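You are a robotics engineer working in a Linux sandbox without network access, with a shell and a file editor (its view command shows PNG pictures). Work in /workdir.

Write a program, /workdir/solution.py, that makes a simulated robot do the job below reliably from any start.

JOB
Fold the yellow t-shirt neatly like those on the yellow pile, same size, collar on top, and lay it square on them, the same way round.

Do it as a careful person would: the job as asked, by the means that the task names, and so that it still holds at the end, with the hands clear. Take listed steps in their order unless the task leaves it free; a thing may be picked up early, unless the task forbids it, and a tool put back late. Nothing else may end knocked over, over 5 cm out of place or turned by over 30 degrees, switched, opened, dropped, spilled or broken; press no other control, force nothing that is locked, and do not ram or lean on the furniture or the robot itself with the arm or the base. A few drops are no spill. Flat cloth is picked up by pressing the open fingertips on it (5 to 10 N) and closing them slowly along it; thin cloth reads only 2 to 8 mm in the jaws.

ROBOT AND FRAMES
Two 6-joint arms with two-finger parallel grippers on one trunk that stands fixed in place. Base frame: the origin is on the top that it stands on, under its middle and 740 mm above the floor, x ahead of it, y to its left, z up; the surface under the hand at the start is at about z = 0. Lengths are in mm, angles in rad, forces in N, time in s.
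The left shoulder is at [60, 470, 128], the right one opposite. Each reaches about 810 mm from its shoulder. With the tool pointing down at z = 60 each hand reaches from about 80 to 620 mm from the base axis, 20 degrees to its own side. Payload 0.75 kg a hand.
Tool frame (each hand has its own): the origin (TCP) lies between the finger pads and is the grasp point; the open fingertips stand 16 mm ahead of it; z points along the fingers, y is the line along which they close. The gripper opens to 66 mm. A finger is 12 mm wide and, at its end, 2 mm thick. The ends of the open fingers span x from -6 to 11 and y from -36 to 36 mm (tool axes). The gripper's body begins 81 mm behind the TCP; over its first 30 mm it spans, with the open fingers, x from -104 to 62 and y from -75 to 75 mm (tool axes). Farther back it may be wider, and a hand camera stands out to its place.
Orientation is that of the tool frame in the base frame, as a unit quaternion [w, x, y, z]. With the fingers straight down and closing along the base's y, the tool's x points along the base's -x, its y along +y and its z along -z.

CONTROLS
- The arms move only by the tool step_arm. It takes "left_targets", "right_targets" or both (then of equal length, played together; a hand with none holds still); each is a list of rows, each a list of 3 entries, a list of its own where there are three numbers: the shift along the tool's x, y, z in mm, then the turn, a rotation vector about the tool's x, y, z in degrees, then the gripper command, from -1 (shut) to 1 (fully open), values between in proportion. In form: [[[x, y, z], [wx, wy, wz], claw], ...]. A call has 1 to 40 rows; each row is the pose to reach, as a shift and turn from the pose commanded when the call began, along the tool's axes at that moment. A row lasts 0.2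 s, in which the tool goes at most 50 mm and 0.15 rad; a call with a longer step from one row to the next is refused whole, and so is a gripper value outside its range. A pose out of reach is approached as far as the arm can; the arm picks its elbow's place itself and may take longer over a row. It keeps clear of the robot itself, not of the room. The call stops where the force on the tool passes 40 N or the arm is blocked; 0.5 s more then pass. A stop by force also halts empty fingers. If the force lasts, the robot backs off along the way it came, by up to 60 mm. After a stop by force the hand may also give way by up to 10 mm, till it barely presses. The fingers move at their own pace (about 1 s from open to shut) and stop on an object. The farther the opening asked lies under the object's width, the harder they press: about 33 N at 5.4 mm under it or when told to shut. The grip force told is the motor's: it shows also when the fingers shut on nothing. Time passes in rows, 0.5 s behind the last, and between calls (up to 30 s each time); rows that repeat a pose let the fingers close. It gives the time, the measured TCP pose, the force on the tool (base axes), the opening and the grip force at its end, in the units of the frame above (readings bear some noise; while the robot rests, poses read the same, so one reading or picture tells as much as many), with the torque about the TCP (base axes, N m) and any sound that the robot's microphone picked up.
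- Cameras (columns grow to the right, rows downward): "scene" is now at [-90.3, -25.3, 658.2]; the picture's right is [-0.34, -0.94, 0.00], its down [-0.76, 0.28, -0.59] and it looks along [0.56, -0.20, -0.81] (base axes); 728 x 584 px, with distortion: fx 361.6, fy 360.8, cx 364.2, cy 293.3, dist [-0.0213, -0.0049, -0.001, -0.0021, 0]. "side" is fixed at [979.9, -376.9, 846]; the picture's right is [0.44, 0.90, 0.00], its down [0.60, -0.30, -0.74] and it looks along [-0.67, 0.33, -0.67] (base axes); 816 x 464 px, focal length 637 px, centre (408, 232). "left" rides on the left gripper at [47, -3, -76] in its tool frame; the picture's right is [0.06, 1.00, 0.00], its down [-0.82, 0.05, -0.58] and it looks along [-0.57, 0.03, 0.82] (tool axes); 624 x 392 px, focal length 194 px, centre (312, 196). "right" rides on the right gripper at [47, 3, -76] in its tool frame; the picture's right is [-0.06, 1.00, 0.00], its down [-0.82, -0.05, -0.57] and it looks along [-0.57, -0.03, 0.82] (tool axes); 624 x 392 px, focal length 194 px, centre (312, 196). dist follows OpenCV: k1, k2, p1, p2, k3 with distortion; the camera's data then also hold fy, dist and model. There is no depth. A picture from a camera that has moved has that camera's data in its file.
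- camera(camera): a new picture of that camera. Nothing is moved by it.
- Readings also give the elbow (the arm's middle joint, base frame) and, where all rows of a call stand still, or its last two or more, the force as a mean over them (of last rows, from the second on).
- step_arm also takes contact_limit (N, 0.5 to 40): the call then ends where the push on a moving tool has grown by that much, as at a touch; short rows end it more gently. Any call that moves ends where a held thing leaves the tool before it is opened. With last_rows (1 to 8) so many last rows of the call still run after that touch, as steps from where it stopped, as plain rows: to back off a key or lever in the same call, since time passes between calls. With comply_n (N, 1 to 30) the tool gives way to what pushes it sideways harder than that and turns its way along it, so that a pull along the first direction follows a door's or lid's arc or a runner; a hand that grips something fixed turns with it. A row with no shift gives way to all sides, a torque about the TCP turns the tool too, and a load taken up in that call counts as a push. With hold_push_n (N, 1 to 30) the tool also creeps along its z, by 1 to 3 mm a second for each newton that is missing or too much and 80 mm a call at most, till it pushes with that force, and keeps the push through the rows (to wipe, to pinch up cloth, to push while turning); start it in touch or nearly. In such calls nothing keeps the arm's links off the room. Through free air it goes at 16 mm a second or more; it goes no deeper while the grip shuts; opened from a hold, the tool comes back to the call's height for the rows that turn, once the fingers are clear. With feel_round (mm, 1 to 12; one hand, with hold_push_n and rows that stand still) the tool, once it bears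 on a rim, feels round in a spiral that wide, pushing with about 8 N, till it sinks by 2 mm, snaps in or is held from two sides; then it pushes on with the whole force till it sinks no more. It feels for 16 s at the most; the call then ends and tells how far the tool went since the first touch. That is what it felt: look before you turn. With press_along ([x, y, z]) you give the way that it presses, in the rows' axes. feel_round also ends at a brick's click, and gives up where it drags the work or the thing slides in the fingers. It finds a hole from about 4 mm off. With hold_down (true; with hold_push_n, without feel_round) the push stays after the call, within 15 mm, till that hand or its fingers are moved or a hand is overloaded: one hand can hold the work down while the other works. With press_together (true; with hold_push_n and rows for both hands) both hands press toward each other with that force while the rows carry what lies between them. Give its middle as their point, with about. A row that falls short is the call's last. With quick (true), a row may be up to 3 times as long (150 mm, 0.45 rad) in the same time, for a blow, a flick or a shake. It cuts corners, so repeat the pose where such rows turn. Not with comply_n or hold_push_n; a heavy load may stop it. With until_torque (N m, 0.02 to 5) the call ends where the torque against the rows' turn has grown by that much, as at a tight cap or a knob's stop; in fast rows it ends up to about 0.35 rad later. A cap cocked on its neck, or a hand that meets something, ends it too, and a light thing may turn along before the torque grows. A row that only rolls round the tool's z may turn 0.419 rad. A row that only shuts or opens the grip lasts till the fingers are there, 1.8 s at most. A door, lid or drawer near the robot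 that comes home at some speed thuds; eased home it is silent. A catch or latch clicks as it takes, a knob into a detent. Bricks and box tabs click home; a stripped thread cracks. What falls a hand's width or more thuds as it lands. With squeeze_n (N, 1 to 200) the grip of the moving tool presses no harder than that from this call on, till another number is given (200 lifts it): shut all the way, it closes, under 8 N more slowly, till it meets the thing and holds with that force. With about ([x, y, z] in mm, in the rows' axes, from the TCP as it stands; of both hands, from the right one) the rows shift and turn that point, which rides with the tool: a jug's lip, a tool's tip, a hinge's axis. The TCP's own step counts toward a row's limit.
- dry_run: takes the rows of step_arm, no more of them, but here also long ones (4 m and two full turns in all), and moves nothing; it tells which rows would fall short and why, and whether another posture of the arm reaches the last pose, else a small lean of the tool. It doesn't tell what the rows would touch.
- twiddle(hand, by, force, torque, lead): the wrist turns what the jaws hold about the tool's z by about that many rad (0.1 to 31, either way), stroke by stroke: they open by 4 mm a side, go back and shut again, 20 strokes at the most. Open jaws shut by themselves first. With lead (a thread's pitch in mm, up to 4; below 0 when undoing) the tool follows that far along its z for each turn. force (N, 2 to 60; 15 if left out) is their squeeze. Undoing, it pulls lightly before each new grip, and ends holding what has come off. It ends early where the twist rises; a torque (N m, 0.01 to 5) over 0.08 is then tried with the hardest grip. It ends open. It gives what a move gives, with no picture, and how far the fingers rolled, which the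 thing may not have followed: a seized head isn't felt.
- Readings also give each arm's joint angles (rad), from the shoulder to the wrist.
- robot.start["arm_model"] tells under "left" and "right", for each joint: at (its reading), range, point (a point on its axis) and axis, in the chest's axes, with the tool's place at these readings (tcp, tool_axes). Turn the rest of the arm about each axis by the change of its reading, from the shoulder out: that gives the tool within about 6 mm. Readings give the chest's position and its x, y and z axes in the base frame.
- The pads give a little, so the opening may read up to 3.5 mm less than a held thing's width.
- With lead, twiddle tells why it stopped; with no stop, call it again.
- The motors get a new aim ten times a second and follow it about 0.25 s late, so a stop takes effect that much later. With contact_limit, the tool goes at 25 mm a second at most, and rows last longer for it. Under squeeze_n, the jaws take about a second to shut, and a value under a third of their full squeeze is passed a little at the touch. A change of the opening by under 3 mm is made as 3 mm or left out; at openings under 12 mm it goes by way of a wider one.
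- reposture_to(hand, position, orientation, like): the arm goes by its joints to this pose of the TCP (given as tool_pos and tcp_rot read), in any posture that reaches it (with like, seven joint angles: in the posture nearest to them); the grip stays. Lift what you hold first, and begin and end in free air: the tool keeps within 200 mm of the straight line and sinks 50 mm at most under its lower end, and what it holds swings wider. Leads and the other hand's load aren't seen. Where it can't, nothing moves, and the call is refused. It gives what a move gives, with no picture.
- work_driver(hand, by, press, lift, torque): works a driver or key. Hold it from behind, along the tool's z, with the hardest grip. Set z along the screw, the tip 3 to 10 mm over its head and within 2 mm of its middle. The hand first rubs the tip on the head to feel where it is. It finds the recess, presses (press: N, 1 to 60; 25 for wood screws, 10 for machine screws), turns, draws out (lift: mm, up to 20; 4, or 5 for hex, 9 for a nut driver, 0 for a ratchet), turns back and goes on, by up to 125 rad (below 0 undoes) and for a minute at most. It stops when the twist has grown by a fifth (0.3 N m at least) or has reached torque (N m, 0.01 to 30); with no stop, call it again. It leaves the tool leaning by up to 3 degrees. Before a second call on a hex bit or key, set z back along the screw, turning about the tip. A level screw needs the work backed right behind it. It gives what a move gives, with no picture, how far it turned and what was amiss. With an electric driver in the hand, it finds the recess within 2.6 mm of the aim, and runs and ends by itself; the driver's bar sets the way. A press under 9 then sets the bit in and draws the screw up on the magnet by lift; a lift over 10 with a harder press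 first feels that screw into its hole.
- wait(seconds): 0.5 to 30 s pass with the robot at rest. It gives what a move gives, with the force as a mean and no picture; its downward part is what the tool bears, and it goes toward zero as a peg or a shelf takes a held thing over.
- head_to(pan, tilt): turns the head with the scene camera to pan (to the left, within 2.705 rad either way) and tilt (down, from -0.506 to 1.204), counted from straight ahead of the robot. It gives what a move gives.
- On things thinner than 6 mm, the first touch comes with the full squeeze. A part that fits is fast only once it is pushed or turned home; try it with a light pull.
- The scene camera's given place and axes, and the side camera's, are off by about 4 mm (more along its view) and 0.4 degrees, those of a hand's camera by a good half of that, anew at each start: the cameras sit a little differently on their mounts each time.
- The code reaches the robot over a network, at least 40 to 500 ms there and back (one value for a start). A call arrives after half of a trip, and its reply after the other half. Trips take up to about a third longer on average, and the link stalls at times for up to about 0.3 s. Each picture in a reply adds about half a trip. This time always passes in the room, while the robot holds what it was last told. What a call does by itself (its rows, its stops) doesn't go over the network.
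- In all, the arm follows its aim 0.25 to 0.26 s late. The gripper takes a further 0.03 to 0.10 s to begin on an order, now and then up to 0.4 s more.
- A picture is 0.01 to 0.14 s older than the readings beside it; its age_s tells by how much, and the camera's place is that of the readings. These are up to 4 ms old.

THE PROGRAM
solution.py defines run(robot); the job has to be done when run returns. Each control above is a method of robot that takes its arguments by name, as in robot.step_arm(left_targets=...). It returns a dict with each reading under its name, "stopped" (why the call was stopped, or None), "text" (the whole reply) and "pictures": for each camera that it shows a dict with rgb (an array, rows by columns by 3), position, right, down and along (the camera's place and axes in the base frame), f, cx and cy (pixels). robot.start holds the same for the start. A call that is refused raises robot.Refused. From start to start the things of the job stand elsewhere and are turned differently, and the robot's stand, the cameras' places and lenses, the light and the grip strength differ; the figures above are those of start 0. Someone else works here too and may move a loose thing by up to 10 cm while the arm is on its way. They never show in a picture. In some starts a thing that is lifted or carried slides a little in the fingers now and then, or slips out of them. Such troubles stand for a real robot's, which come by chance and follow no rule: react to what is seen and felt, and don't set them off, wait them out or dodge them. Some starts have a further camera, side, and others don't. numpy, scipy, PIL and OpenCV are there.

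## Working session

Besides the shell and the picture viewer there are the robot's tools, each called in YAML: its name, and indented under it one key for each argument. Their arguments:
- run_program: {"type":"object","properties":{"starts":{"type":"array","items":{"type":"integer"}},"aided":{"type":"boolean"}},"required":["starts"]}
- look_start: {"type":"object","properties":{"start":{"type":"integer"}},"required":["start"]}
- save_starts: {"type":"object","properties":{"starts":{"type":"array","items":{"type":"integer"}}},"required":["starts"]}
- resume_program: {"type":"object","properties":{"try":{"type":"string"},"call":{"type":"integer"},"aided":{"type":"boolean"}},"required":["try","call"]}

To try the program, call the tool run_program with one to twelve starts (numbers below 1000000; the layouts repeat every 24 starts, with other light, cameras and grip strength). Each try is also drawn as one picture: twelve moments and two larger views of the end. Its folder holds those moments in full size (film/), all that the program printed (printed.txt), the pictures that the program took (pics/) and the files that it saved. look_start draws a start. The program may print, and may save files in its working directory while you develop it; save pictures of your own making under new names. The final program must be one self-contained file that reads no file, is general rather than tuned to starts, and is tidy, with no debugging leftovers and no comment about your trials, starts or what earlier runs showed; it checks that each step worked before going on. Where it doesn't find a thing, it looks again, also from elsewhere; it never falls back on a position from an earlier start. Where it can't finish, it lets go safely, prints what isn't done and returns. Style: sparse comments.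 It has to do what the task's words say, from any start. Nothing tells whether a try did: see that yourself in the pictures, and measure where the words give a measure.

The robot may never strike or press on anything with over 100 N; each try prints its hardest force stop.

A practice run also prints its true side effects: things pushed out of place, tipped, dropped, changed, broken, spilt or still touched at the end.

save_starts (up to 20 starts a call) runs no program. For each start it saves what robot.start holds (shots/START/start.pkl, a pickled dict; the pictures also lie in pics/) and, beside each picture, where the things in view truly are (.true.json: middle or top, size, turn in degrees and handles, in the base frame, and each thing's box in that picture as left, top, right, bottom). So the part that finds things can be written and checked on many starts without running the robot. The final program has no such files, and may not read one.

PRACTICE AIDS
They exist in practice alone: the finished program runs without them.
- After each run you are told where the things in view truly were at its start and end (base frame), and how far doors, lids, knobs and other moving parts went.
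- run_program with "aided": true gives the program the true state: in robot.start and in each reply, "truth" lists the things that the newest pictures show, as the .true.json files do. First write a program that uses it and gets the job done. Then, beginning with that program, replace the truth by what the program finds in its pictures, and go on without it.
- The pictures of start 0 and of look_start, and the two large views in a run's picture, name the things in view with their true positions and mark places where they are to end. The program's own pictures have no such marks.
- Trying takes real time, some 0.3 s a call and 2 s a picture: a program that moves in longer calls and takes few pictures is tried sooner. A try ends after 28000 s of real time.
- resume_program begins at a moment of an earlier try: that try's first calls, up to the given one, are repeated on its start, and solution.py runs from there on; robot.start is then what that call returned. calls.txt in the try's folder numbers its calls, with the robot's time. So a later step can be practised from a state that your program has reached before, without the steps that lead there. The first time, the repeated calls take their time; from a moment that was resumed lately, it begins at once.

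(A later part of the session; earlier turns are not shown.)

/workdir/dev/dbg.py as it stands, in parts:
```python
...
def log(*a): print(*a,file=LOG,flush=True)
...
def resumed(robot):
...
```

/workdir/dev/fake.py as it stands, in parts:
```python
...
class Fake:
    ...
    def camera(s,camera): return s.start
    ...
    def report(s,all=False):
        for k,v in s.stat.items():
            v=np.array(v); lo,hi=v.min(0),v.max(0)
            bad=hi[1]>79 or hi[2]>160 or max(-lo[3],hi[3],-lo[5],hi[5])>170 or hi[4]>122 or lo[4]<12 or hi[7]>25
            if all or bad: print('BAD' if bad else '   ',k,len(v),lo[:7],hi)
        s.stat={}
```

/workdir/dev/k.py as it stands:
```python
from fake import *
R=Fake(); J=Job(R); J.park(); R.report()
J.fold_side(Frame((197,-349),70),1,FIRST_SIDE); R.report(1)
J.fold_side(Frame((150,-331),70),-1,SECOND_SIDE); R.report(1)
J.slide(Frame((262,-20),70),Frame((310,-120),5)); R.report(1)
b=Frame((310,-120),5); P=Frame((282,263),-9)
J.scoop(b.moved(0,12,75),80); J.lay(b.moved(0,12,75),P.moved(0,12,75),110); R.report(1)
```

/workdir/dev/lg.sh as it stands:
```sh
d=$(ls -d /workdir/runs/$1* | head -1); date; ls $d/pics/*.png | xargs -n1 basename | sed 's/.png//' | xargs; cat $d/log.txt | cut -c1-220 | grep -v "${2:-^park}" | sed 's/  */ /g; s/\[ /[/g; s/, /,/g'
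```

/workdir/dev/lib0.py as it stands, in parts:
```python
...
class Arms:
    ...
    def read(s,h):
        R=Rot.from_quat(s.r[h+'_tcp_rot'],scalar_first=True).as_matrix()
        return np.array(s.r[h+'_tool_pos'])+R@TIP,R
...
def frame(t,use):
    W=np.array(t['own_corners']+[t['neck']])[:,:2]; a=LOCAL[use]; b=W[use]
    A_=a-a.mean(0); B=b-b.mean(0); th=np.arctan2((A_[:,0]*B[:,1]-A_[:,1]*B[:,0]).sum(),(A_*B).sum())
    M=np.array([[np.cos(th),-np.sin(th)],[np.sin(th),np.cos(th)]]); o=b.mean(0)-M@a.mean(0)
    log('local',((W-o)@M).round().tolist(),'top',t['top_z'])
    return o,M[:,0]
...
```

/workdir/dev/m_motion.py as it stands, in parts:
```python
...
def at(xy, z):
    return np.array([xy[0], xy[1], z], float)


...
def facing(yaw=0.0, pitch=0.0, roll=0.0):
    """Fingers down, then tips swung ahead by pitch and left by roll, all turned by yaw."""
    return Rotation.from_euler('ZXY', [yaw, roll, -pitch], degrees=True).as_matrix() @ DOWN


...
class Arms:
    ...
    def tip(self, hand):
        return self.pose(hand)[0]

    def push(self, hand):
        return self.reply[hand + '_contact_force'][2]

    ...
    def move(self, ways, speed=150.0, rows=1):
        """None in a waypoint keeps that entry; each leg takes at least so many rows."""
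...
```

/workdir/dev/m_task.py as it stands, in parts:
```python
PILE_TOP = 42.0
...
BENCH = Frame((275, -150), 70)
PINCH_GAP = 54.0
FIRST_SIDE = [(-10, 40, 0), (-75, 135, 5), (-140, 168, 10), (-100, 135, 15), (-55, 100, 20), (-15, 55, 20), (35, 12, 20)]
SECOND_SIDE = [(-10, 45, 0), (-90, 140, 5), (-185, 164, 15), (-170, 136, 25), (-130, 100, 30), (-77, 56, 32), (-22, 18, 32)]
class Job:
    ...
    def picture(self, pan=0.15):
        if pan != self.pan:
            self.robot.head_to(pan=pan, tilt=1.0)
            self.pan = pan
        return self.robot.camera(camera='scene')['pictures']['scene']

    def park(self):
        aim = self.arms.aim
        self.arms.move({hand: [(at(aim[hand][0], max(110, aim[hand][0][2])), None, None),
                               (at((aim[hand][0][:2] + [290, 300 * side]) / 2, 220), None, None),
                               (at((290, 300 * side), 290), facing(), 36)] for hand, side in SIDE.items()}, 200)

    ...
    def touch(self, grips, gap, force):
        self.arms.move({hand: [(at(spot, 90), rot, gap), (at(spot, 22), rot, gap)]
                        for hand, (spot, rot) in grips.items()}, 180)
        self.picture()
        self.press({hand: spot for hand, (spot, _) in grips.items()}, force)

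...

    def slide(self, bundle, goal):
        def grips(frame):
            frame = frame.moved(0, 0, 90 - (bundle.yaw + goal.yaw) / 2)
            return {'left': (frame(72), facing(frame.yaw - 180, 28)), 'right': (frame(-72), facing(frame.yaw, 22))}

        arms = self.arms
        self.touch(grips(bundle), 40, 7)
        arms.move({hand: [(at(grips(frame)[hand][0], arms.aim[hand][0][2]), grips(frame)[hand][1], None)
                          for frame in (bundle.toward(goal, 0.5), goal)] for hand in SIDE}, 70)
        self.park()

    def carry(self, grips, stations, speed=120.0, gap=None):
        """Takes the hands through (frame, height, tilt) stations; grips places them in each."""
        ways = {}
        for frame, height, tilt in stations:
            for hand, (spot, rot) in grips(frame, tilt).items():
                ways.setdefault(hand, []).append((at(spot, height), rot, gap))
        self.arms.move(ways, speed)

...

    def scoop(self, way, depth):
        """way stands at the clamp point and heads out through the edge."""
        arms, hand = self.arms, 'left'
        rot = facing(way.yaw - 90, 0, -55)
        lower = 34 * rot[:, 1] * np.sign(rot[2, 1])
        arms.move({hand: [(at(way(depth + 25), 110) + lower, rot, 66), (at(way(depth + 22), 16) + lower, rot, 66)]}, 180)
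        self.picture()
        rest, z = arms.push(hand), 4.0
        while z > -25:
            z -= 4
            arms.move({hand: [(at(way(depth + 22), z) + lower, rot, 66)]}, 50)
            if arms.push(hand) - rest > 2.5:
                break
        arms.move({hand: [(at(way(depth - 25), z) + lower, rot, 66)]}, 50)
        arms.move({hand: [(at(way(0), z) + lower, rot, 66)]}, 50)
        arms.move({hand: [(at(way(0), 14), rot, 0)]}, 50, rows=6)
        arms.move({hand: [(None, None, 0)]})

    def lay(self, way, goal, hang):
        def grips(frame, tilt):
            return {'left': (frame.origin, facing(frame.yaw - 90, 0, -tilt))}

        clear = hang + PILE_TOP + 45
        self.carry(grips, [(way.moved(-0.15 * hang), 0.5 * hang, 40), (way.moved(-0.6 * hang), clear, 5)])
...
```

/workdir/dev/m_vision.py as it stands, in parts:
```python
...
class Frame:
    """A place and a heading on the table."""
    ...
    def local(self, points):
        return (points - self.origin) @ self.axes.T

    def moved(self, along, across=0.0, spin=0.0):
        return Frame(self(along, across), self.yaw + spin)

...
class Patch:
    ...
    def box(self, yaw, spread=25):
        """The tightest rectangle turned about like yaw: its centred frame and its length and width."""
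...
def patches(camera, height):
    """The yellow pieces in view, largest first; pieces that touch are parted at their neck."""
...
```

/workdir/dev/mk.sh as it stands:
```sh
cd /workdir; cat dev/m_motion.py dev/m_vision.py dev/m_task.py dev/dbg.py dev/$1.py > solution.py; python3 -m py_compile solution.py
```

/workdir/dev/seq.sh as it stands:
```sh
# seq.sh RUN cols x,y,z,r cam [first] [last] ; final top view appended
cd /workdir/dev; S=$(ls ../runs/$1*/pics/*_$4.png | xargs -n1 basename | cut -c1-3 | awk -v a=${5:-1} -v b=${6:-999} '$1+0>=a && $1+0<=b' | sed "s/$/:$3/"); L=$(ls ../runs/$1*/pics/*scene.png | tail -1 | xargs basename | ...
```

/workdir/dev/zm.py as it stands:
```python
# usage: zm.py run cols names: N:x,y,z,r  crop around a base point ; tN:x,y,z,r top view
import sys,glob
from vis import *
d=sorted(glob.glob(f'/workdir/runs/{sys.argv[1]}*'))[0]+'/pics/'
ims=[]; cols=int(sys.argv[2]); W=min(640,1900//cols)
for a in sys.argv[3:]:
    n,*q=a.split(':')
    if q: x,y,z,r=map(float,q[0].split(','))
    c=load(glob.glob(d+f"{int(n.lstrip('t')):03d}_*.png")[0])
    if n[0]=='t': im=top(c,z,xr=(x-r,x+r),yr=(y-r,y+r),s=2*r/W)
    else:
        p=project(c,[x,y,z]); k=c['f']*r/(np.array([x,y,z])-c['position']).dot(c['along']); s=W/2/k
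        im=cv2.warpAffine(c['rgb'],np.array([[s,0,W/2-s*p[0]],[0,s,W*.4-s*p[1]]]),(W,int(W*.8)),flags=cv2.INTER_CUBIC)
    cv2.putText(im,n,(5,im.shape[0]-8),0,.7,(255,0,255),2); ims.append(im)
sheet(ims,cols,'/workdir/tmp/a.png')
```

View /workdir/tmp/a.png

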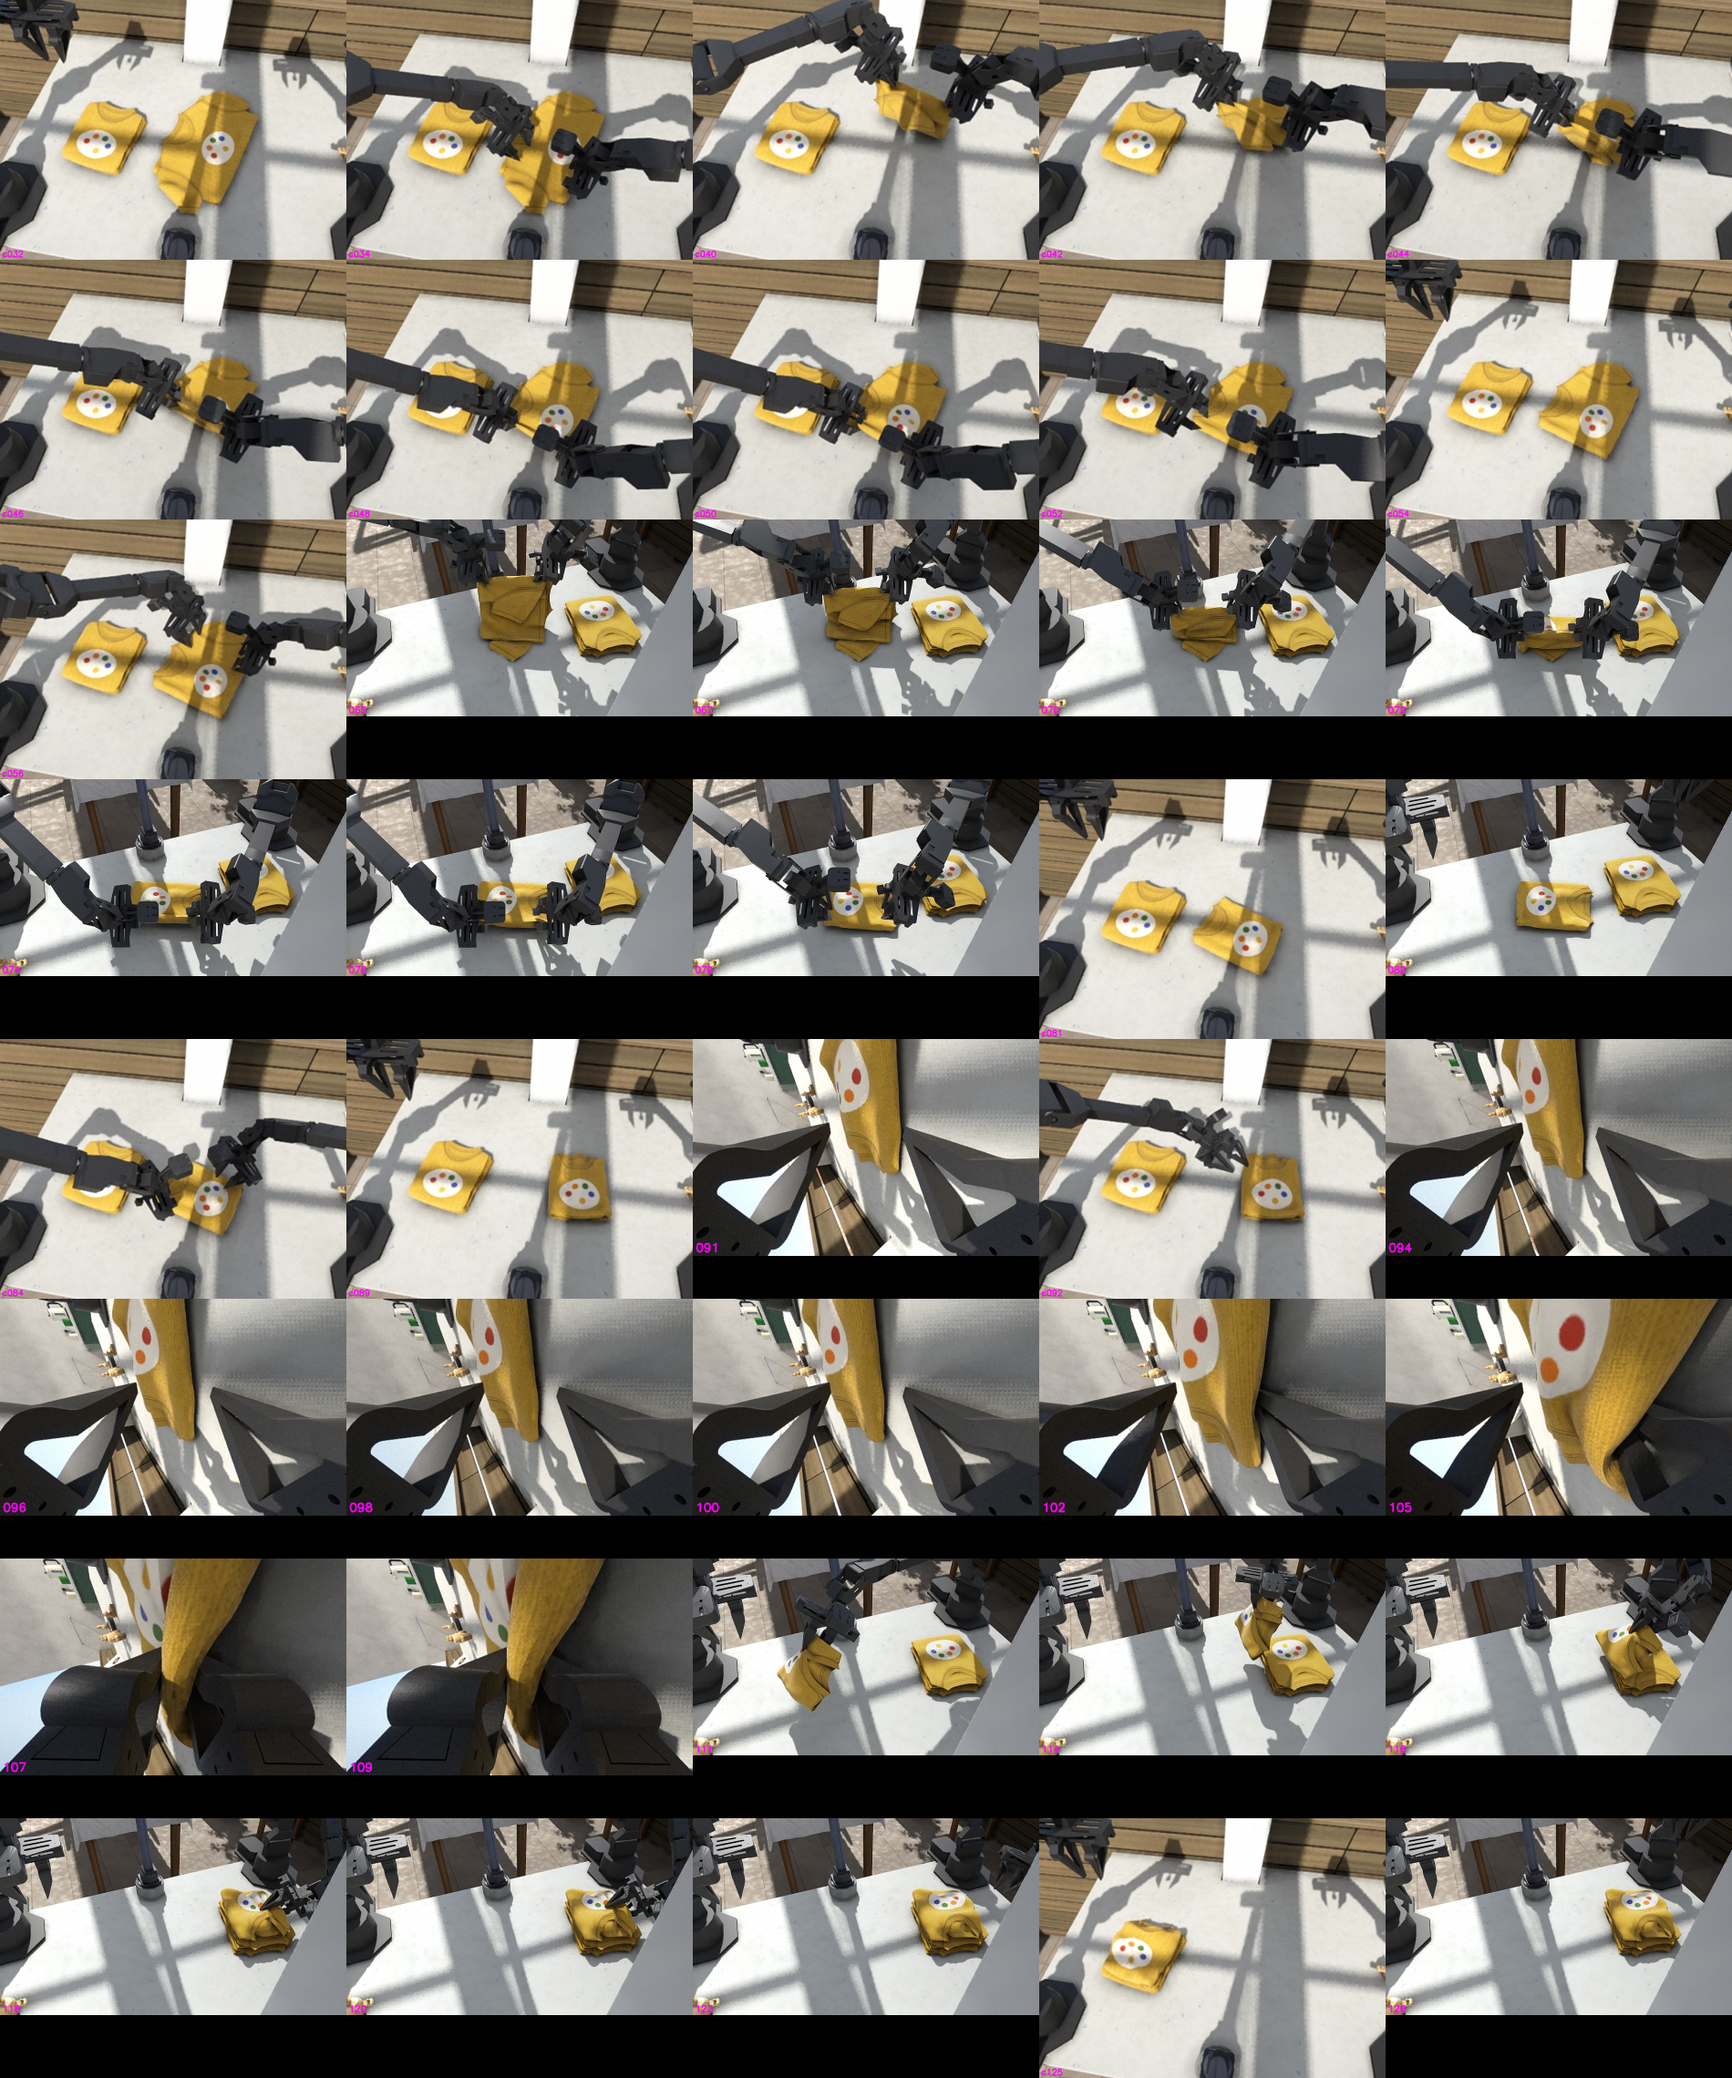

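```bash
cd /workdir; cd dev; cp m_task.py old_task_planB.py; python3 zm.py 017 3 82:262,-20,10,150 t81:262,-20,15,150 t89:305,-115,15,150 111:287,-172,170,150 114:223,134,170,150 116:270,230,80,150 118:283,255,60,150 126:283,255,60,150 t125:289,252,65,160;  cat ../runs/017*/calls.txt | awk '{printf "%s:%s:%s ",$1,$2,substr($4,1,4)}'
```

```text
1:2.1:step 2:3.3:head 3:3.4:came 4:3.6:came 5:7.4:step 6:8.6:head 7:8.6:came 8:9.8:step 9:11.1:step 10:17.4:step 11:20.5:step 12:20.6:came 13:23.8:step 14:23.8:came 15:26.6:step 16:26.7:came 17:28.3:step 18:28.3:came 19:30.4:step 20:30.5:came 21:31.9:step 22:31.9:came 23:38.7:step 24:39.9:head 25:39.9:came 26:43.5:step 27:43.5:came 28:44.7:step 29:45.5:step 30:47.2:step 31:50.2:step 32:50.2:came 33:51.4:step 34:51.5:came 35:52.6:step 36:52.7:came 37:54.1:step 38:54.1:came 39:55.5:step 40:55.6:came 41:56.9:step 42:56.9:came 43:58.3:step 44:58.4:came 45:62.4:step 46:62.4:came 47:66.3:step 48:66.3:came 49:68.3:step 50:69.6:step 51:71.0:step 52:72.3:step 53:78.7:step 54:82.0:step 55:82.1:came 56:83.2:step 57:83.2:came 58:84.4:step 59:84.4:came 60:85.8:step 61:85.9:came 62:87.4:step 63:87.4:came 64:88.7:step 65:88.8:came 66:90.2:step 67:90.3:came 68:94.3:step 69:94.3:came 70:94.5:came 71:99.1:step 72:99.2:came 73:100.4:step 74:103.6:step 75:109.7:step 76:109.8:came 77:113.1:step 78:113.2:came 79:113.2:came 80:114.2:step 81:114.3:came 82:115.1:step 83:115.1:came 84:115.9:step 85:115.9:came 86:116.7:step 87:116.8:came 88:118.3:step 89:118.4:came 90:120.2:step 91:120.2:came 92:122.2:step 93:122.3:came 94:123.0:step 95:123.1:came 96:125.7:step 97:125.7:came 98:128.8:step 99:128.9:came 100:130.9:step 101:130.9:came 102:132.5:step 103:132.5:came 104:133.4:step 105:133.5:came 106:136.1:step 107:136.1:came 108:139.0:step 109:139.0:came 110:139.1:came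 
```

View /workdir/tmp/a.png

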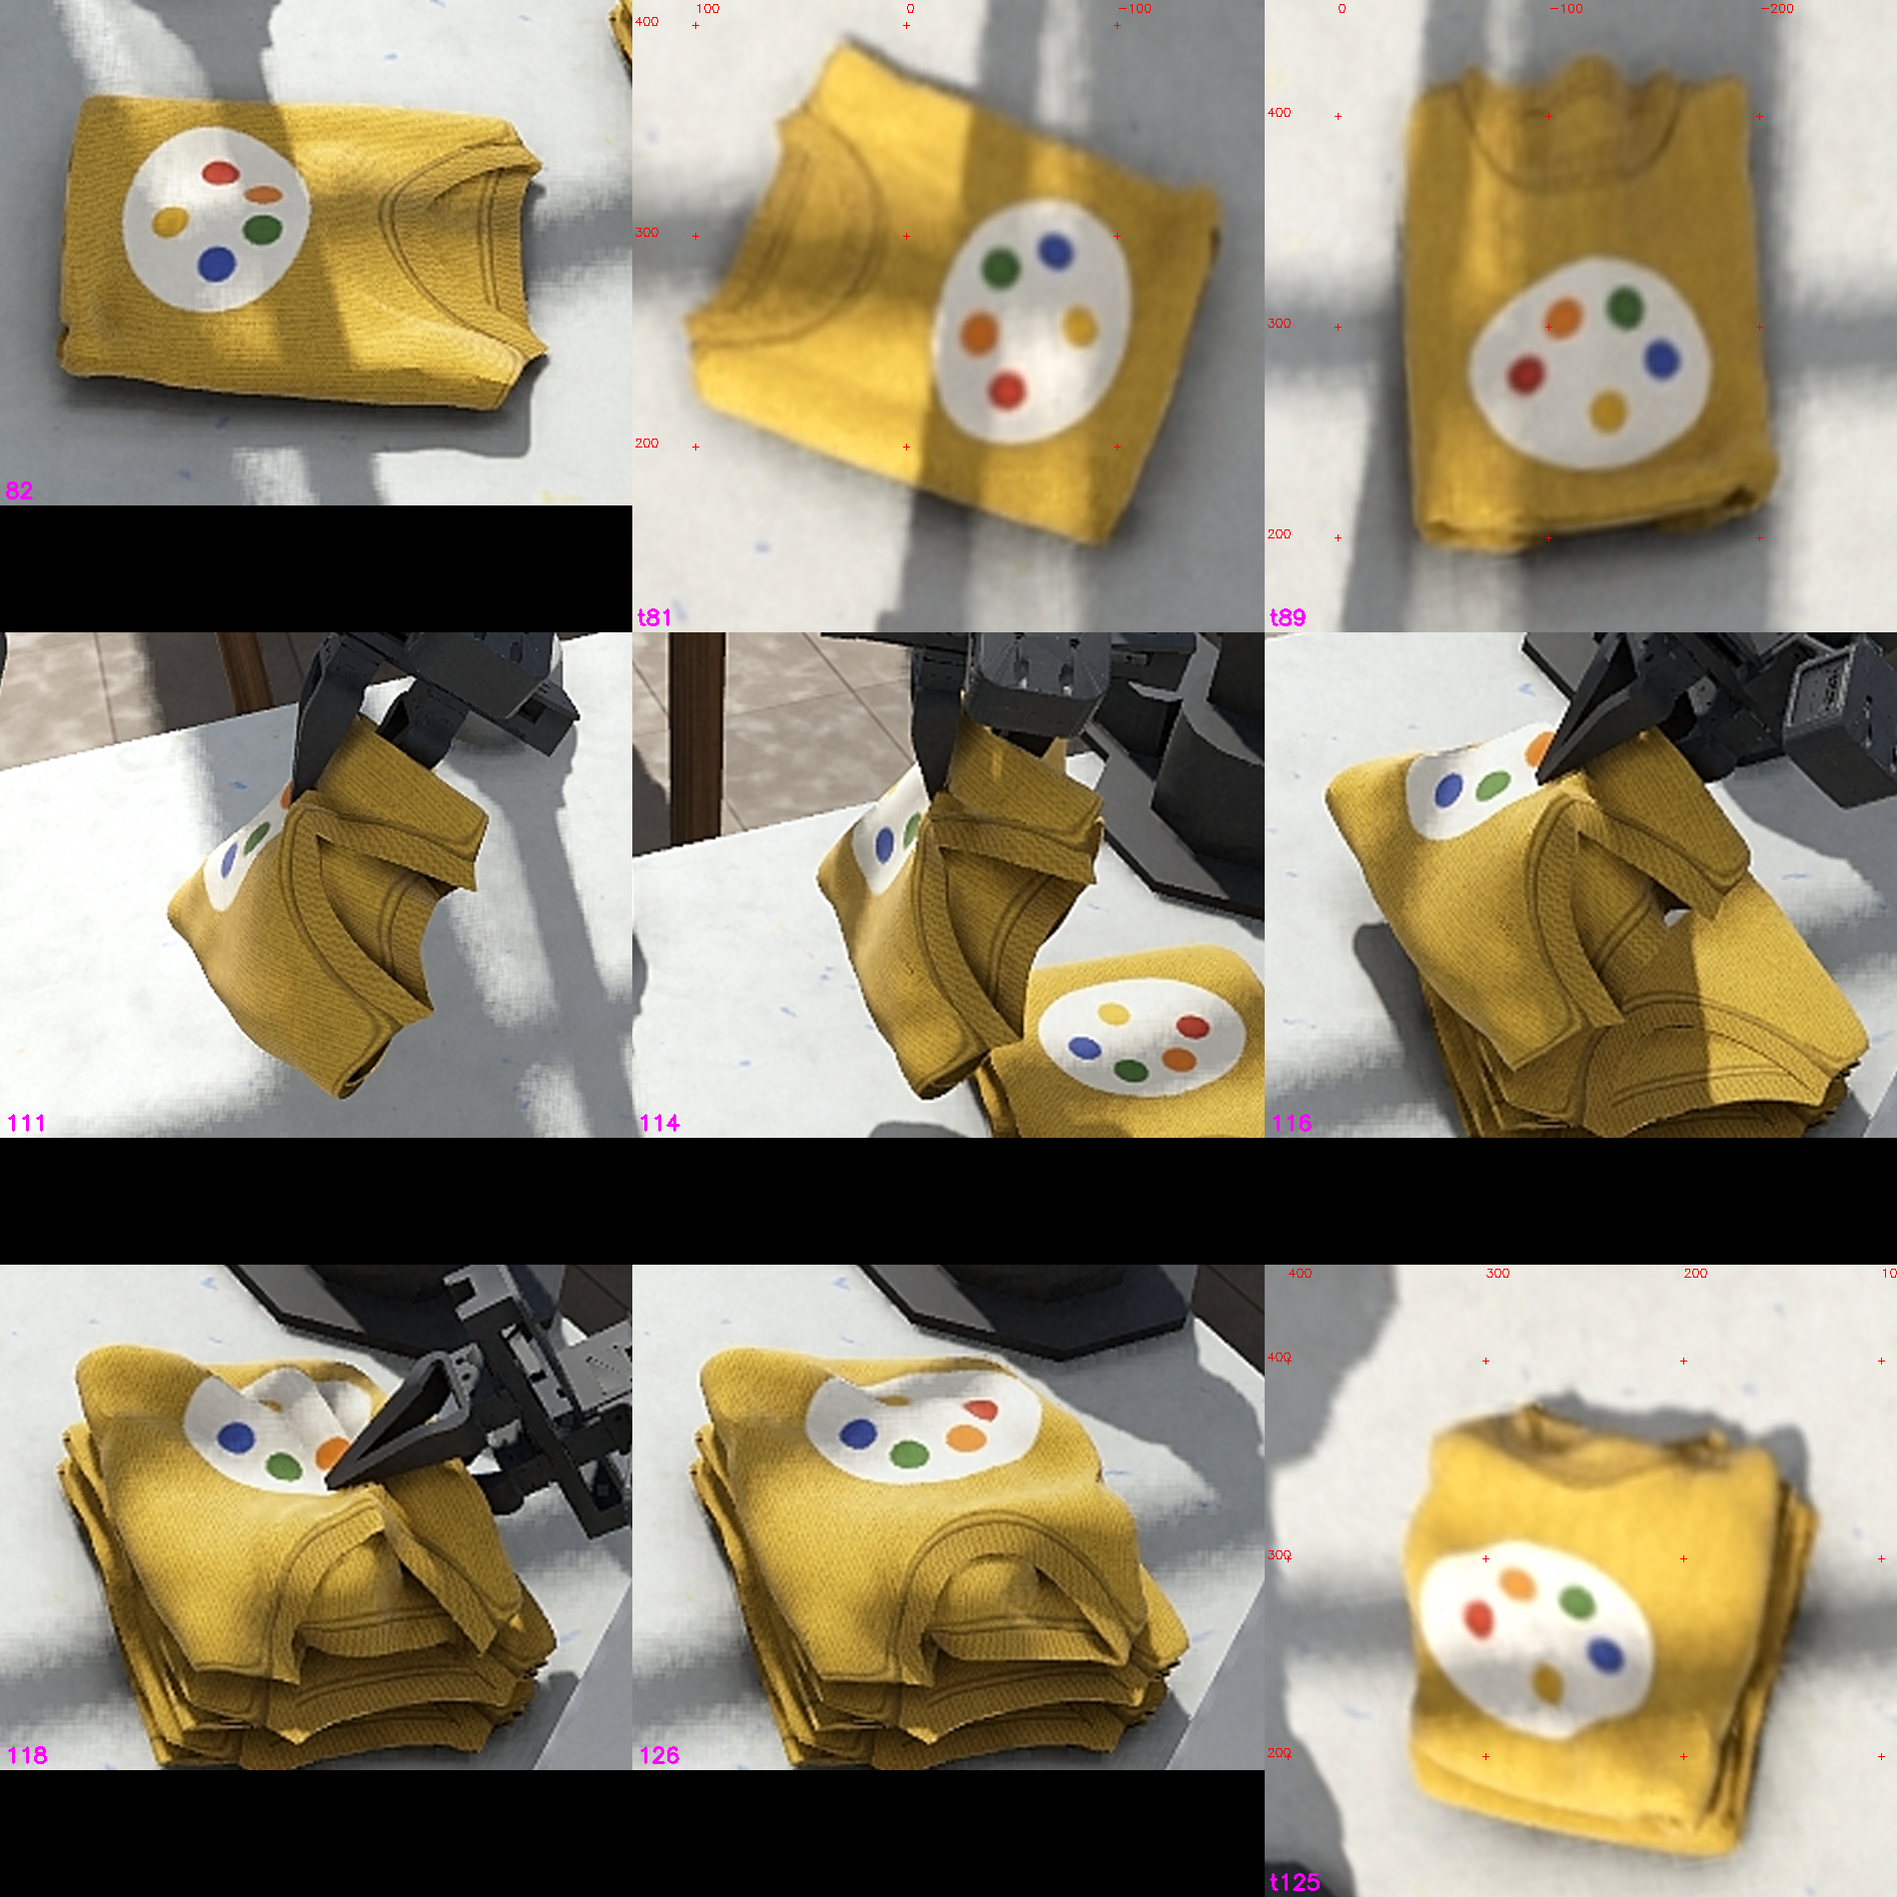

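```bash
cd /workdir/dev; python3 - <<'E'
s=open('m_task.py').read()
a=s.index("    def slide("); b=s.index("    def carry(")
s=s[:a]+'''    def slide(self, bundle, goal):
        arms = self.arms
        self.touch({'right': (bundle.origin, facing(bundle.yaw))}, 62, 5)
        arms.move({'right': [(at(goal.origin, arms.aim['right'][0][2]), facing(goal.yaw), None)]}, rows=14)
        self.park()

'''+s[b:]
a=s.index("    def scoop(")
s=s[:a]+'''    def scoop(self, way, depth):
        """way stands at the clamp point and heads out through the edge."""
        arms, hand = self.arms, 'left'
        rot = facing(way.yaw - 90, 0, -56)
        lower = 34 * rot[:, 1] * np.sign(rot[2, 1])
        arms.move({hand: [(at(way(depth + 25), 110) + lower, rot, 66), (at(way(depth + 22), 12) + lower, rot, 66)]}, 180)
        self.picture()
        rest, z = arms.push(hand), 2.0
        while z > -25:
            z -= 4
            arms.move({hand: [(at(way(depth + 22), z) + lower, rot, 66)]}, 50)
            if arms.push(hand) - rest > 2.5:
                break
        arms.move({hand: [(at(way(-15), z) + lower, rot, 66)]}, 90)
        arms.move({hand: [(at(way(-15), 14), rot, 0)]}, 50, rows=6)
        arms.move({hand: [(None, None, 0)]})

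    def lay(self, stations, speed=100, gap=None):
        def grips(frame, tilt):
            return {'left': (frame.origin, facing(frame.yaw, -SKEW, -tilt))}

        self.carry(grips, stations, speed, gap)
'''
s=s.replace("PINCH_GAP = 54.0","PINCH_GAP = 54.0\nSKEW = 25.0")
open('m_task.py','w').write(s)
E
cat > h1.py <<'E'
def prof(s,p,us):
    L=s.local(p.points); return [(u,int(L[abs(L[:,0]-u)<8,1].min(initial=0)),int(L[abs(L[:,0]-u)<8,1].max(initial=0))) for u in us],'u',[(v,int(L[abs(L[:,1]-v)<8,0].min(initial=999)),int(L[abs(L[:,1]-v)<8,0].max(initial=0))) for v in (-70,0,70)]
def trial(J,c,g):
    T=PILE_TOP
    J.lay([(c.moved(0,-30),55,40),(c.moved(0,-75),190,5)])
    J.lay([(g.moved(0,-125),190,0)],130)
    def down():
        J.lay([(g.moved(0,-105),T+112,-5),(g.moved(0,-55),T+72,-5)])
        J.lay([(g.moved(0,-10),T+30,0)])
        J.lay([(g,T+16,65)])
    def up(): J.lay([(g.moved(0,-30),T+65,40),(g.moved(0,-125),190,0)])
    down(); up()
    J.lay([(g.moved(0,-125),190,-50)])
    J.lay([(g.moved(0,-125),190,-8)])
    down()
    J.lay([(g,T+28,62)],gap=44)
    J.lay([(g.moved(60,25),T+28,60)],70)
    J.lay([(g.moved(135,65),T+28,58),(g.moved(150,110),T+28,50),(g.moved(150,110),T+100,25)],70)
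    J.park()
def run(robot):
    CAMS.update(lay=['side','scene'])
    J=resumed(robot)
    def see(z=3):
        c=dict(J.picture()); c['position']=np.array(c['position'])+[-7,5,0]; return patches(c,z)
    P=Frame((281.8,263.1),-9)
    def mine(z=3): return max(see(z),key=lambda p:np.linalg.norm(p.middle-P.origin))
    p=mine(15); b,sz=p.box(70); log('bundle',b,sz,b.local(p.motif),prof(b,p,(-90,0,80)))
    J.slide(b,Frame((310,-125),15))
    p=mine(15); b,sz=p.box(15); log('bundle',b,sz,b.local(p.motif),prof(b,p,(-90,0,80)));robot.camera(camera='side')
    c=b.moved(0,sz[1]/2-74)
    J.scoop(c.moved(0,0,90-SKEW),82); J.picture(); robot.camera(camera='side')
    trial(J,c,P.moved(0,sz[1]/2-74))
    J.picture(); robot.camera(camera='side')
E
cat > k.py <<'E'
from fake import *
exec(open('h1.py').read())
R=Fake(); J=Job(R); J.park(); R.report()
J.slide(Frame((262,-20),70),Frame((310,-125),15)); R.report(1)
b=Frame((310,-125),15)
for P in Frame((282,263),-9),Frame((215,247),23),Frame((374,592),4):
  J.scoop(b.moved(0,12,65),82); trial(J,b.moved(0,12),P.moved(0,12)); R.report(1)
E
python3 k.py | grep -v '  (.park'; bash mk.sh h1
```

```text
    ('slide', 'right') 29 [ 41.   1.  60.  -0.  56.  -4. 432.] [ 66.  47.  89.   0. 100.  39. 526.   6.   0.]
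    ('scoop', 'left') 30 [-59.   1.  62. -83.  35. -38. 435.] [-38.  57.  88.  -4.  98.  27. 519.  10.   0.]
BAD ('lay', 'left') 115 [-61.  16.  35. -66.  38. -72. 342.] [  3.  63. 111.  11. 142.  49. 579.  14.   0.]
    ('scoop', 'left') 30 [-59.  -0.  62. -83.  35. -38. 435.] [-38.  57.  88.  -4.  98.  27. 519.  10.   0.]
BAD ('lay', 'left') 114 [-61.  -6.  35. -83.  38. -97. 164.] [ 24.  63. 149. -19. 142.  59. 579.  17.   0.]
    ('scoop', 'left') 30 [-59.   1.  62. -83.  35. -38. 435.] [-38.  57.  88.  -4.  98.  27. 519.  10.   0.]
BAD ('lay', 'left') 127 [-61.  17.  34. -66.  38. -72. 446.] [ 42.  69.  85.  34. 130.  52. 579.  14.   0.]
```

```bash
cd /workdir/dev; sed -i 's/(g.moved(0,-125),190,-50)/(g.moved(30,-110,-40),190,-50)/' h1.py; python3 k.py | grep  'lay\|BAD'; bash mk.sh h1
```

```text
BAD ('lay', 'left') 120 [-69.  16.  35. -66.  38. -72. 342.] [  3.  63. 111.  38. 126.  49. 579.  14.   0.]
BAD ('lay', 'left') 119 [-61.  -6.  35. -83.  38. -73. 164.] [ 24.  63. 149.  20. 142.  59. 579.  17.   0.]
BAD ('lay', 'left') 132 [-61.  15.  34. -66.  38. -72. 411.] [ 42.  69.  95.  50. 130.  52. 579.  14.   0.]
```

```bash
cd /workdir/dev; sed -i 's/(g.moved(30,-110,-40),190,-50)/(g.moved(30,-110,-55),190,-48)/' h1.py; python3 k.py | grep  'lay\|BAD' | head -1; bash mk.sh h1
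```

```text
    ('lay', 'left') 123 [-72.  16.  35. -66.  38. -72. 342.] [  3.  63. 111.  41. 120.  49. 579.  14.   0.]
```

resume_program:
  try: "017_start4"
  call: 68
  aided: true

```text
start 4: the program crashed; ended at 114 s after 15 calls; force stops 1, the hardest at 40 N; side effects: none; picture: runs/018_start4/film.png
truly, at the start (base frame, mm): yellow t-shirt middle [409.0, -70.0, 2.0], its own corners (two of the hem, then the upper outer ends) [[181.0, 100.0, 2.0], [175.0, -232.0, 2.0], [519.0, -324.0, 3.0], [528.0, 180.0, 3.0]], the middle of its top edge [612.0, -74.0, 2.0], 100% lying open; folded yellow t-shirt middle [283.0, 255.0, 31.0], turned -99.0 degrees; folded yellow t-shirt middle [291.0, 241.0, 10.0], turned -102.0 degrees; wooden chest middle [324.0, -455.0, 39.0], turned -90.0 degrees; wooden foot middle [239.0, -510.0, 17.0], turned -90.0 degrees
truly, at the end (base frame, mm): yellow t-shirt middle [298.0, -131.0, 13.0], its own corners (two of the hem, then the upper outer ends) [[388.0, -106.0, 2.0], [393.0, -114.0, 1.0], [317.0, -81.0, 9.0], [321.0, -177.0, 1.0]], the middle of its top edge [405.0, -96.0, 17.0], 26% lying open; folded yellow t-shirt middle [291.0, 241.0, 10.0], turned -102.0 degrees; folded yellow t-shirt middle [283.0, 255.0, 31.0], turned -99.0 degrees; wooden chest middle [324.0, -455.0, 39.0], turned -90.0 degrees; wooden foot middle [239.0, -510.0, 17.0], turned -90.0 degrees; wooden pelvis middle [325.0, -560.0, 27.0], turned -90.0 degrees; wooden foot middle [239.0, -570.0, 17.0], turned -90.0 degrees
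Traceback (most recent call last):
  File "solution.py", line 460, in run
    J.scoop(c.moved(0,0,90-SKEW),82); J.picture(); robot.camera(camera='side')
    ~~~~~~~^^^^^^^^^^^^^^^^^^^^^^^^^
  File "solution.py", line 381, in scoop
    arms.move({hand: [(at(way(-15), z) + lower, rot, 66)]}, 90)
    ~~~~~~~~~^^^^^^^^^^^^^^^^^^^^^^^^^^^^^^^^^^^^^^^^^^^^^^^^^^
  File "solution.py", line 142, in move
    self.play(targets, ways)
    ~~~~~~~~~^^^^^^^^^^^^^^^
  File "solution.py", line 402, in play
    try: _play(s,targets,hands)
         ~~~~~^^^^^^^^^^^^^^^^^
  File "solution.py", line 156, in play
    raise Trouble(f'a move ended early ({why})')
<run_path>.Trouble: a move ended early (stopped in row 3 (left hand): the force on the tool passed its limit at 40 N (the readings are from after the stop); the commanded pose is now the measured one)
```

```bash
cd /workdir/dev; bash lg.sh 018 '^park' | tail -n +3; bash seq.sh 018 4 275,215,100,170 side 104
```

```text
bundle <[261.5 -20.8] 67.0> [210.1 174.3] [-34.3 -4.4] ([(-90,-92,80),(0,-85,87),(80,-89,89)],'u',[(-70,-100,102),(0,-106,104),(70,-108,110)])
touch t99.1 w377 | r [261 -21 22] e[-3 -2 -5] F[3 5 5] op 59.7 0 
 T [[295,54,2],[310,52,2],[234,11,9],[310,-44,1],[301,71,18]] 38.0
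press t100.8 w397 | r [261 -21 -6] e[-2 3 14] F[-1 -2 21] op 62.1 0 
 T [[298,55,2],[309,53,1],[235,15,6],[311,-42,1],[301,72,22]] 39.0
slide t104.2 w431 | r [310 -125 -6] e[0 10 15] F[6 16 14] op 62.1 0 
 T [[388,-99,2],[393,-105,2],[318,-75,7],[322,-170,1],[403,-90,22]] 37.0
 T [[388,-106,2],[393,-114,1],[317,-81,9],[321,-177,1],[405,-96,17]] 36.0
bundle <[301.8 -121.7] 17.0> [208.5 169.9] [-29.3 -2.5] ([(-90,-86,82),(0,-84,87),(80,-87,84)],'u',[(-70,-102,102),(0,-102,107),(70,-106,107)])
scoop t110.2 w451 | l [310 -27 40] e[-1 4 8] F[2 -2 5] op 66.1 0 
scoop t111.2 w453 | l [310 -27 26] e[-1 4 8] F[1 1 5] op 66.1 0 
scoop t112.0 w454 | l [310 -27 22] e[-2 4 8] F[1 0 5] op 66.1 0 
scoop t112.7 w455 | l [310 -27 18] e[-1 3 10] F[0 2 9] op 65.8 0 
scoop t113.7 w456 | l [311 -32 28] e[0 0 0] F[5 -9 -2] op 65.8 0 stopped in row 3 (left hand): the force on the tool passed its limit at 40 N (the readings are from after the stop); the commanded pose is now the measur
 ['stops so far: 1,the hardest at 40 N','stopped in row 3 (left hand): the force on the tool passed its limit at 40 N (the readings are from after the stop); the commanded pose is now the measured one']
```

View /workdir/tmp/a.png

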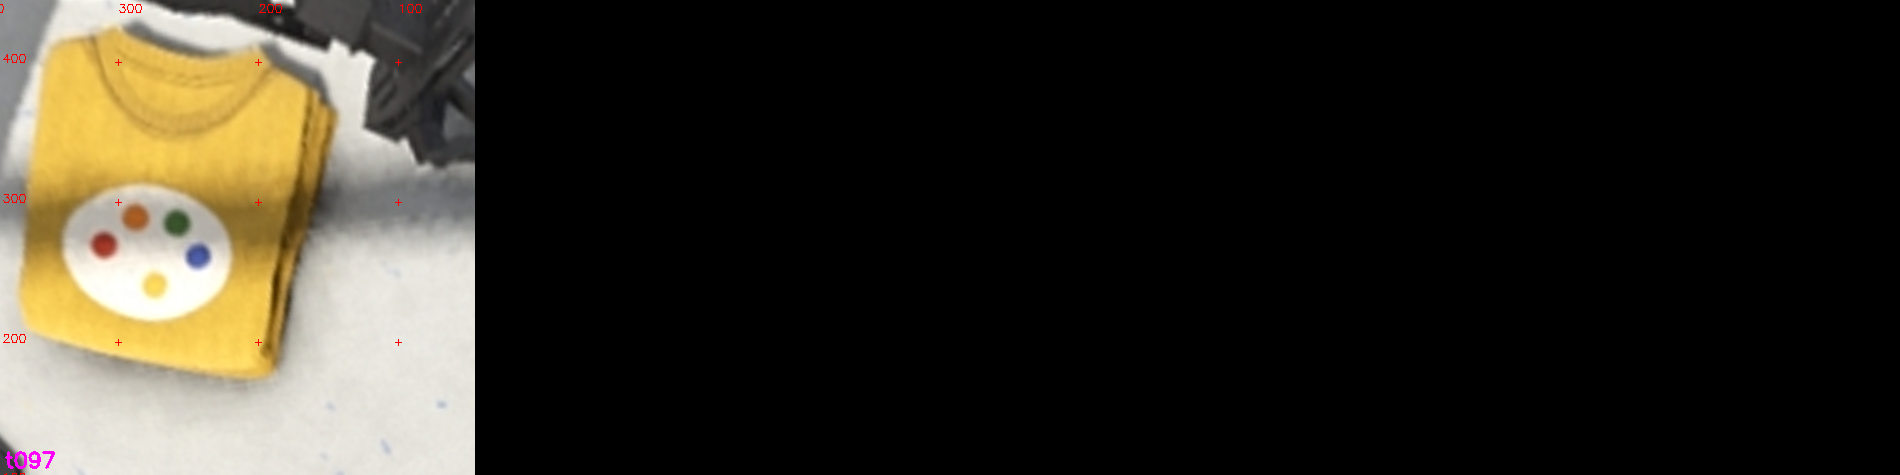

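```bash
cd /workdir/dev; python3 - <<'E'
s=open('m_task.py').read()
s=s.replace("""        arms.move({hand: [(at(way(-15), z) + lower, rot, 66)]}, 90)
""","""        z = arms.tip(hand)[2] - lower[2] - 6
        arms.move({hand: [(at(way(depth + 6), z) + lower, rot, 66)]}, 30)
        arms.move({hand: [(at(way(-15), z) + lower, rot, 66)]}, 45)
""")
open('m_task.py','w').write(s)
E
python3 k.py | grep  'BAD' | head -1; bash mk.sh h1
```

```text
BAD ('lay', 'left') 122 [-65.  -6.  35. -83.  38. -73. 164.] [ 24.  63. 149.  27. 133.  59. 579.  17.   0.]
```

resume_program:
  try: "017_start4"
  call: 68
  aided: true

```text
start 4: the program ran to its end; ended at 158 s after 65 calls; force stops 0; side effects: none; picture: runs/019_start4/film.png
truly, at the start (base frame, mm): yellow t-shirt middle [409.0, -70.0, 2.0], its own corners (two of the hem, then the upper outer ends) [[181.0, 100.0, 2.0], [175.0, -232.0, 2.0], [519.0, -324.0, 3.0], [528.0, 180.0, 3.0]], the middle of its top edge [612.0, -74.0, 2.0], 100% lying open; folded yellow t-shirt middle [283.0, 255.0, 31.0], turned -99.0 degrees; folded yellow t-shirt middle [291.0, 241.0, 10.0], turned -102.0 degrees; wooden chest middle [324.0, -455.0, 39.0], turned -90.0 degrees; wooden foot middle [239.0, -510.0, 17.0], turned -90.0 degrees
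truly, at the end (base frame, mm): yellow t-shirt middle [253.0, 231.0, 57.0], its own corners (two of the hem, then the upper outer ends) [[325.0, 227.0, 43.0], [334.0, 195.0, 48.0], [286.0, 262.0, 57.0], [241.0, 199.0, 43.0]], the middle of its top edge [363.0, 215.0, 43.0], 25% lying open; folded yellow t-shirt middle [283.0, 255.0, 31.0], turned -99.0 degrees; folded yellow t-shirt middle [291.0, 241.0, 10.0], turned -102.0 degrees; wooden chest middle [324.0, -455.0, 39.0], turned -90.0 degrees; wooden foot middle [239.0, -510.0, 17.0], turned -90.0 degrees; wooden pelvis middle [325.0, -560.0, 27.0], turned -90.0 degrees; wooden foot middle [239.0, -570.0, 17.0], turned -90.0 degrees
```

```bash
cd /workdir/dev; bash lg.sh 019 '^park' | tail -n +10; bash seq.sh 019 4 275,215,100,170 side 108
```

```text
 T [[389,-107,2],[393,-115,1],[318,-81,9],[320,-176,1],[406,-97,17]] 36.0
bundle <[302.1 -121. ] 15.0> [208.6 169.3] [-29.3 -3.1] ([(-90,-88,81),(0,-83,87),(80,-86,85)],'u',[(-70,-101,103),(0,-103,106),(70,-107,107)])
scoop t110.2 w87 | l [314 -27 40] e[-1 5 8] F[2 -2 5] op 66.1 0 
scoop t111.2 w90 | l [314 -27 26] e[-1 4 8] F[2 0 5] op 66.1 0 
scoop t112.0 w91 | l [314 -27 22] e[-2 3 8] F[3 1 5] op 66.1 0 
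scoop t112.7 w92 | l [314 -27 18] e[-1 3 10] F[0 1 8] op 65.8 0 
scoop t113.9 w93 | l [311 -43 22] e[0 2 9] F[-8 12 4] op 66.1 0 
scoop t116.9 w110 | l [293 -144 22] e[-1 5 8] F[-8 15 5] op 66.1 0 
 T [[382,-151,2],[386,-159,2],[309,-132,9],[314,-222,1],[397,-141,15]] 39.0
scoop t118.6 w125 | l [297 -126 14] e[2 4 2] F[8 -16 -4] op 7.0 18 
 T [[384,-149,1],[389,-158,1],[313,-125,17],[314,-220,1],[398,-138,10]] 45.0
scoop t119.4 w131 | l [297 -126 14] e[2 4 2] F[8 -15 -5] op 7.0 18 
lay t122.7 w163 | l [319 -183 190] e[0 4 3] F[13 -21 1] op 6.7 18 
 T [[374,-150,126],[394,-153,121],[330,-179,190],[307,-180,76],[386,-144,138]] 224.0
lay t126.0 w193 | l [264 150 190] e[-3 4 2] F[11 -14 3] op 6.7 18 
 T [[324,163,126],[336,142,112],[267,151,184],[250,185,76],[334,153,138]] 230.0
lay t128.1 w223 | l [275 219 114] e[-2 4 5] F[12 -11 1] op 6.7 18 
 T [[335,231,51],[343,197,56],[279,221,110],[250,199,43],[348,197,68]] 156.0
lay t129.6 w251 | l [282 264 72] e[-3 3 4] F[11 -8 0] op 6.7 18 
 T [[337,235,43],[343,212,43],[286,263,66],[250,199,43],[360,215,45]] 113.0
lay t132.3 w290 | l [283 274 58] e[-2 3 4] F[2 -1 5] op 6.7 17 
 T [[337,235,43],[344,212,43],[292,264,59],[250,199,43],[361,218,43]] 90.0
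lay t135.2 w327 | l [264 150 190] e[-2 2 4] F[-10 11 -6] op 6.7 18 
 T [[321,162,130],[336,139,107],[268,149,183],[239,168,76],[335,146,139]] 232.0
lay t138.2 w355 | l [296 160 190] e[-5 4 3] F[3 -12 3] op 6.7 17 
 T [[353,135,135],[368,125,114],[301,163,180],[315,200,83],[281,98,115]] 219.0
lay t140.9 w381 | l [264 150 190] e[-1 6 3] F[12 -15 4] op 6.7 17 
 T [[323,167,129],[337,159,106],[267,156,180],[243,181,77],[335,106,142]] 228.0
lay t143.0 w405 | l [275 219 114] e[-4 4 4] F[12 -12 1] op 6.4 17 
 T [[325,231,47],[333,180,58],[276,221,104],[241,199,43],[353,185,80]] 153.0
lay t144.5 w422 | l [282 264 72] e[-4 3 4] F[12 -11 -2] op 6.4 17 
 T [[325,228,45],[333,195,49],[284,264,61],[241,199,43],[359,214,43]] 111.0
lay t147.3 w455 | l [283 274 58] e[-2 3 4] F[2 -1 5] op 6.4 17 
 T [[325,227,43],[334,196,48],[289,260,56],[241,199,43],[361,217,43]] 87.0
lay t148.7 w470 | l [283 274 70] e[-4 3 -1] F[9 -1 -8] op 44.4 0 
lay t150.4 w487 | l [347 289 70] e[-3 3 5] F[-13 -1 2] op 44.4 0 
lay t154.5 w500 | l [449 359 142] e[-4 4 0] F[0 0 -8] op 44.4 0 
```

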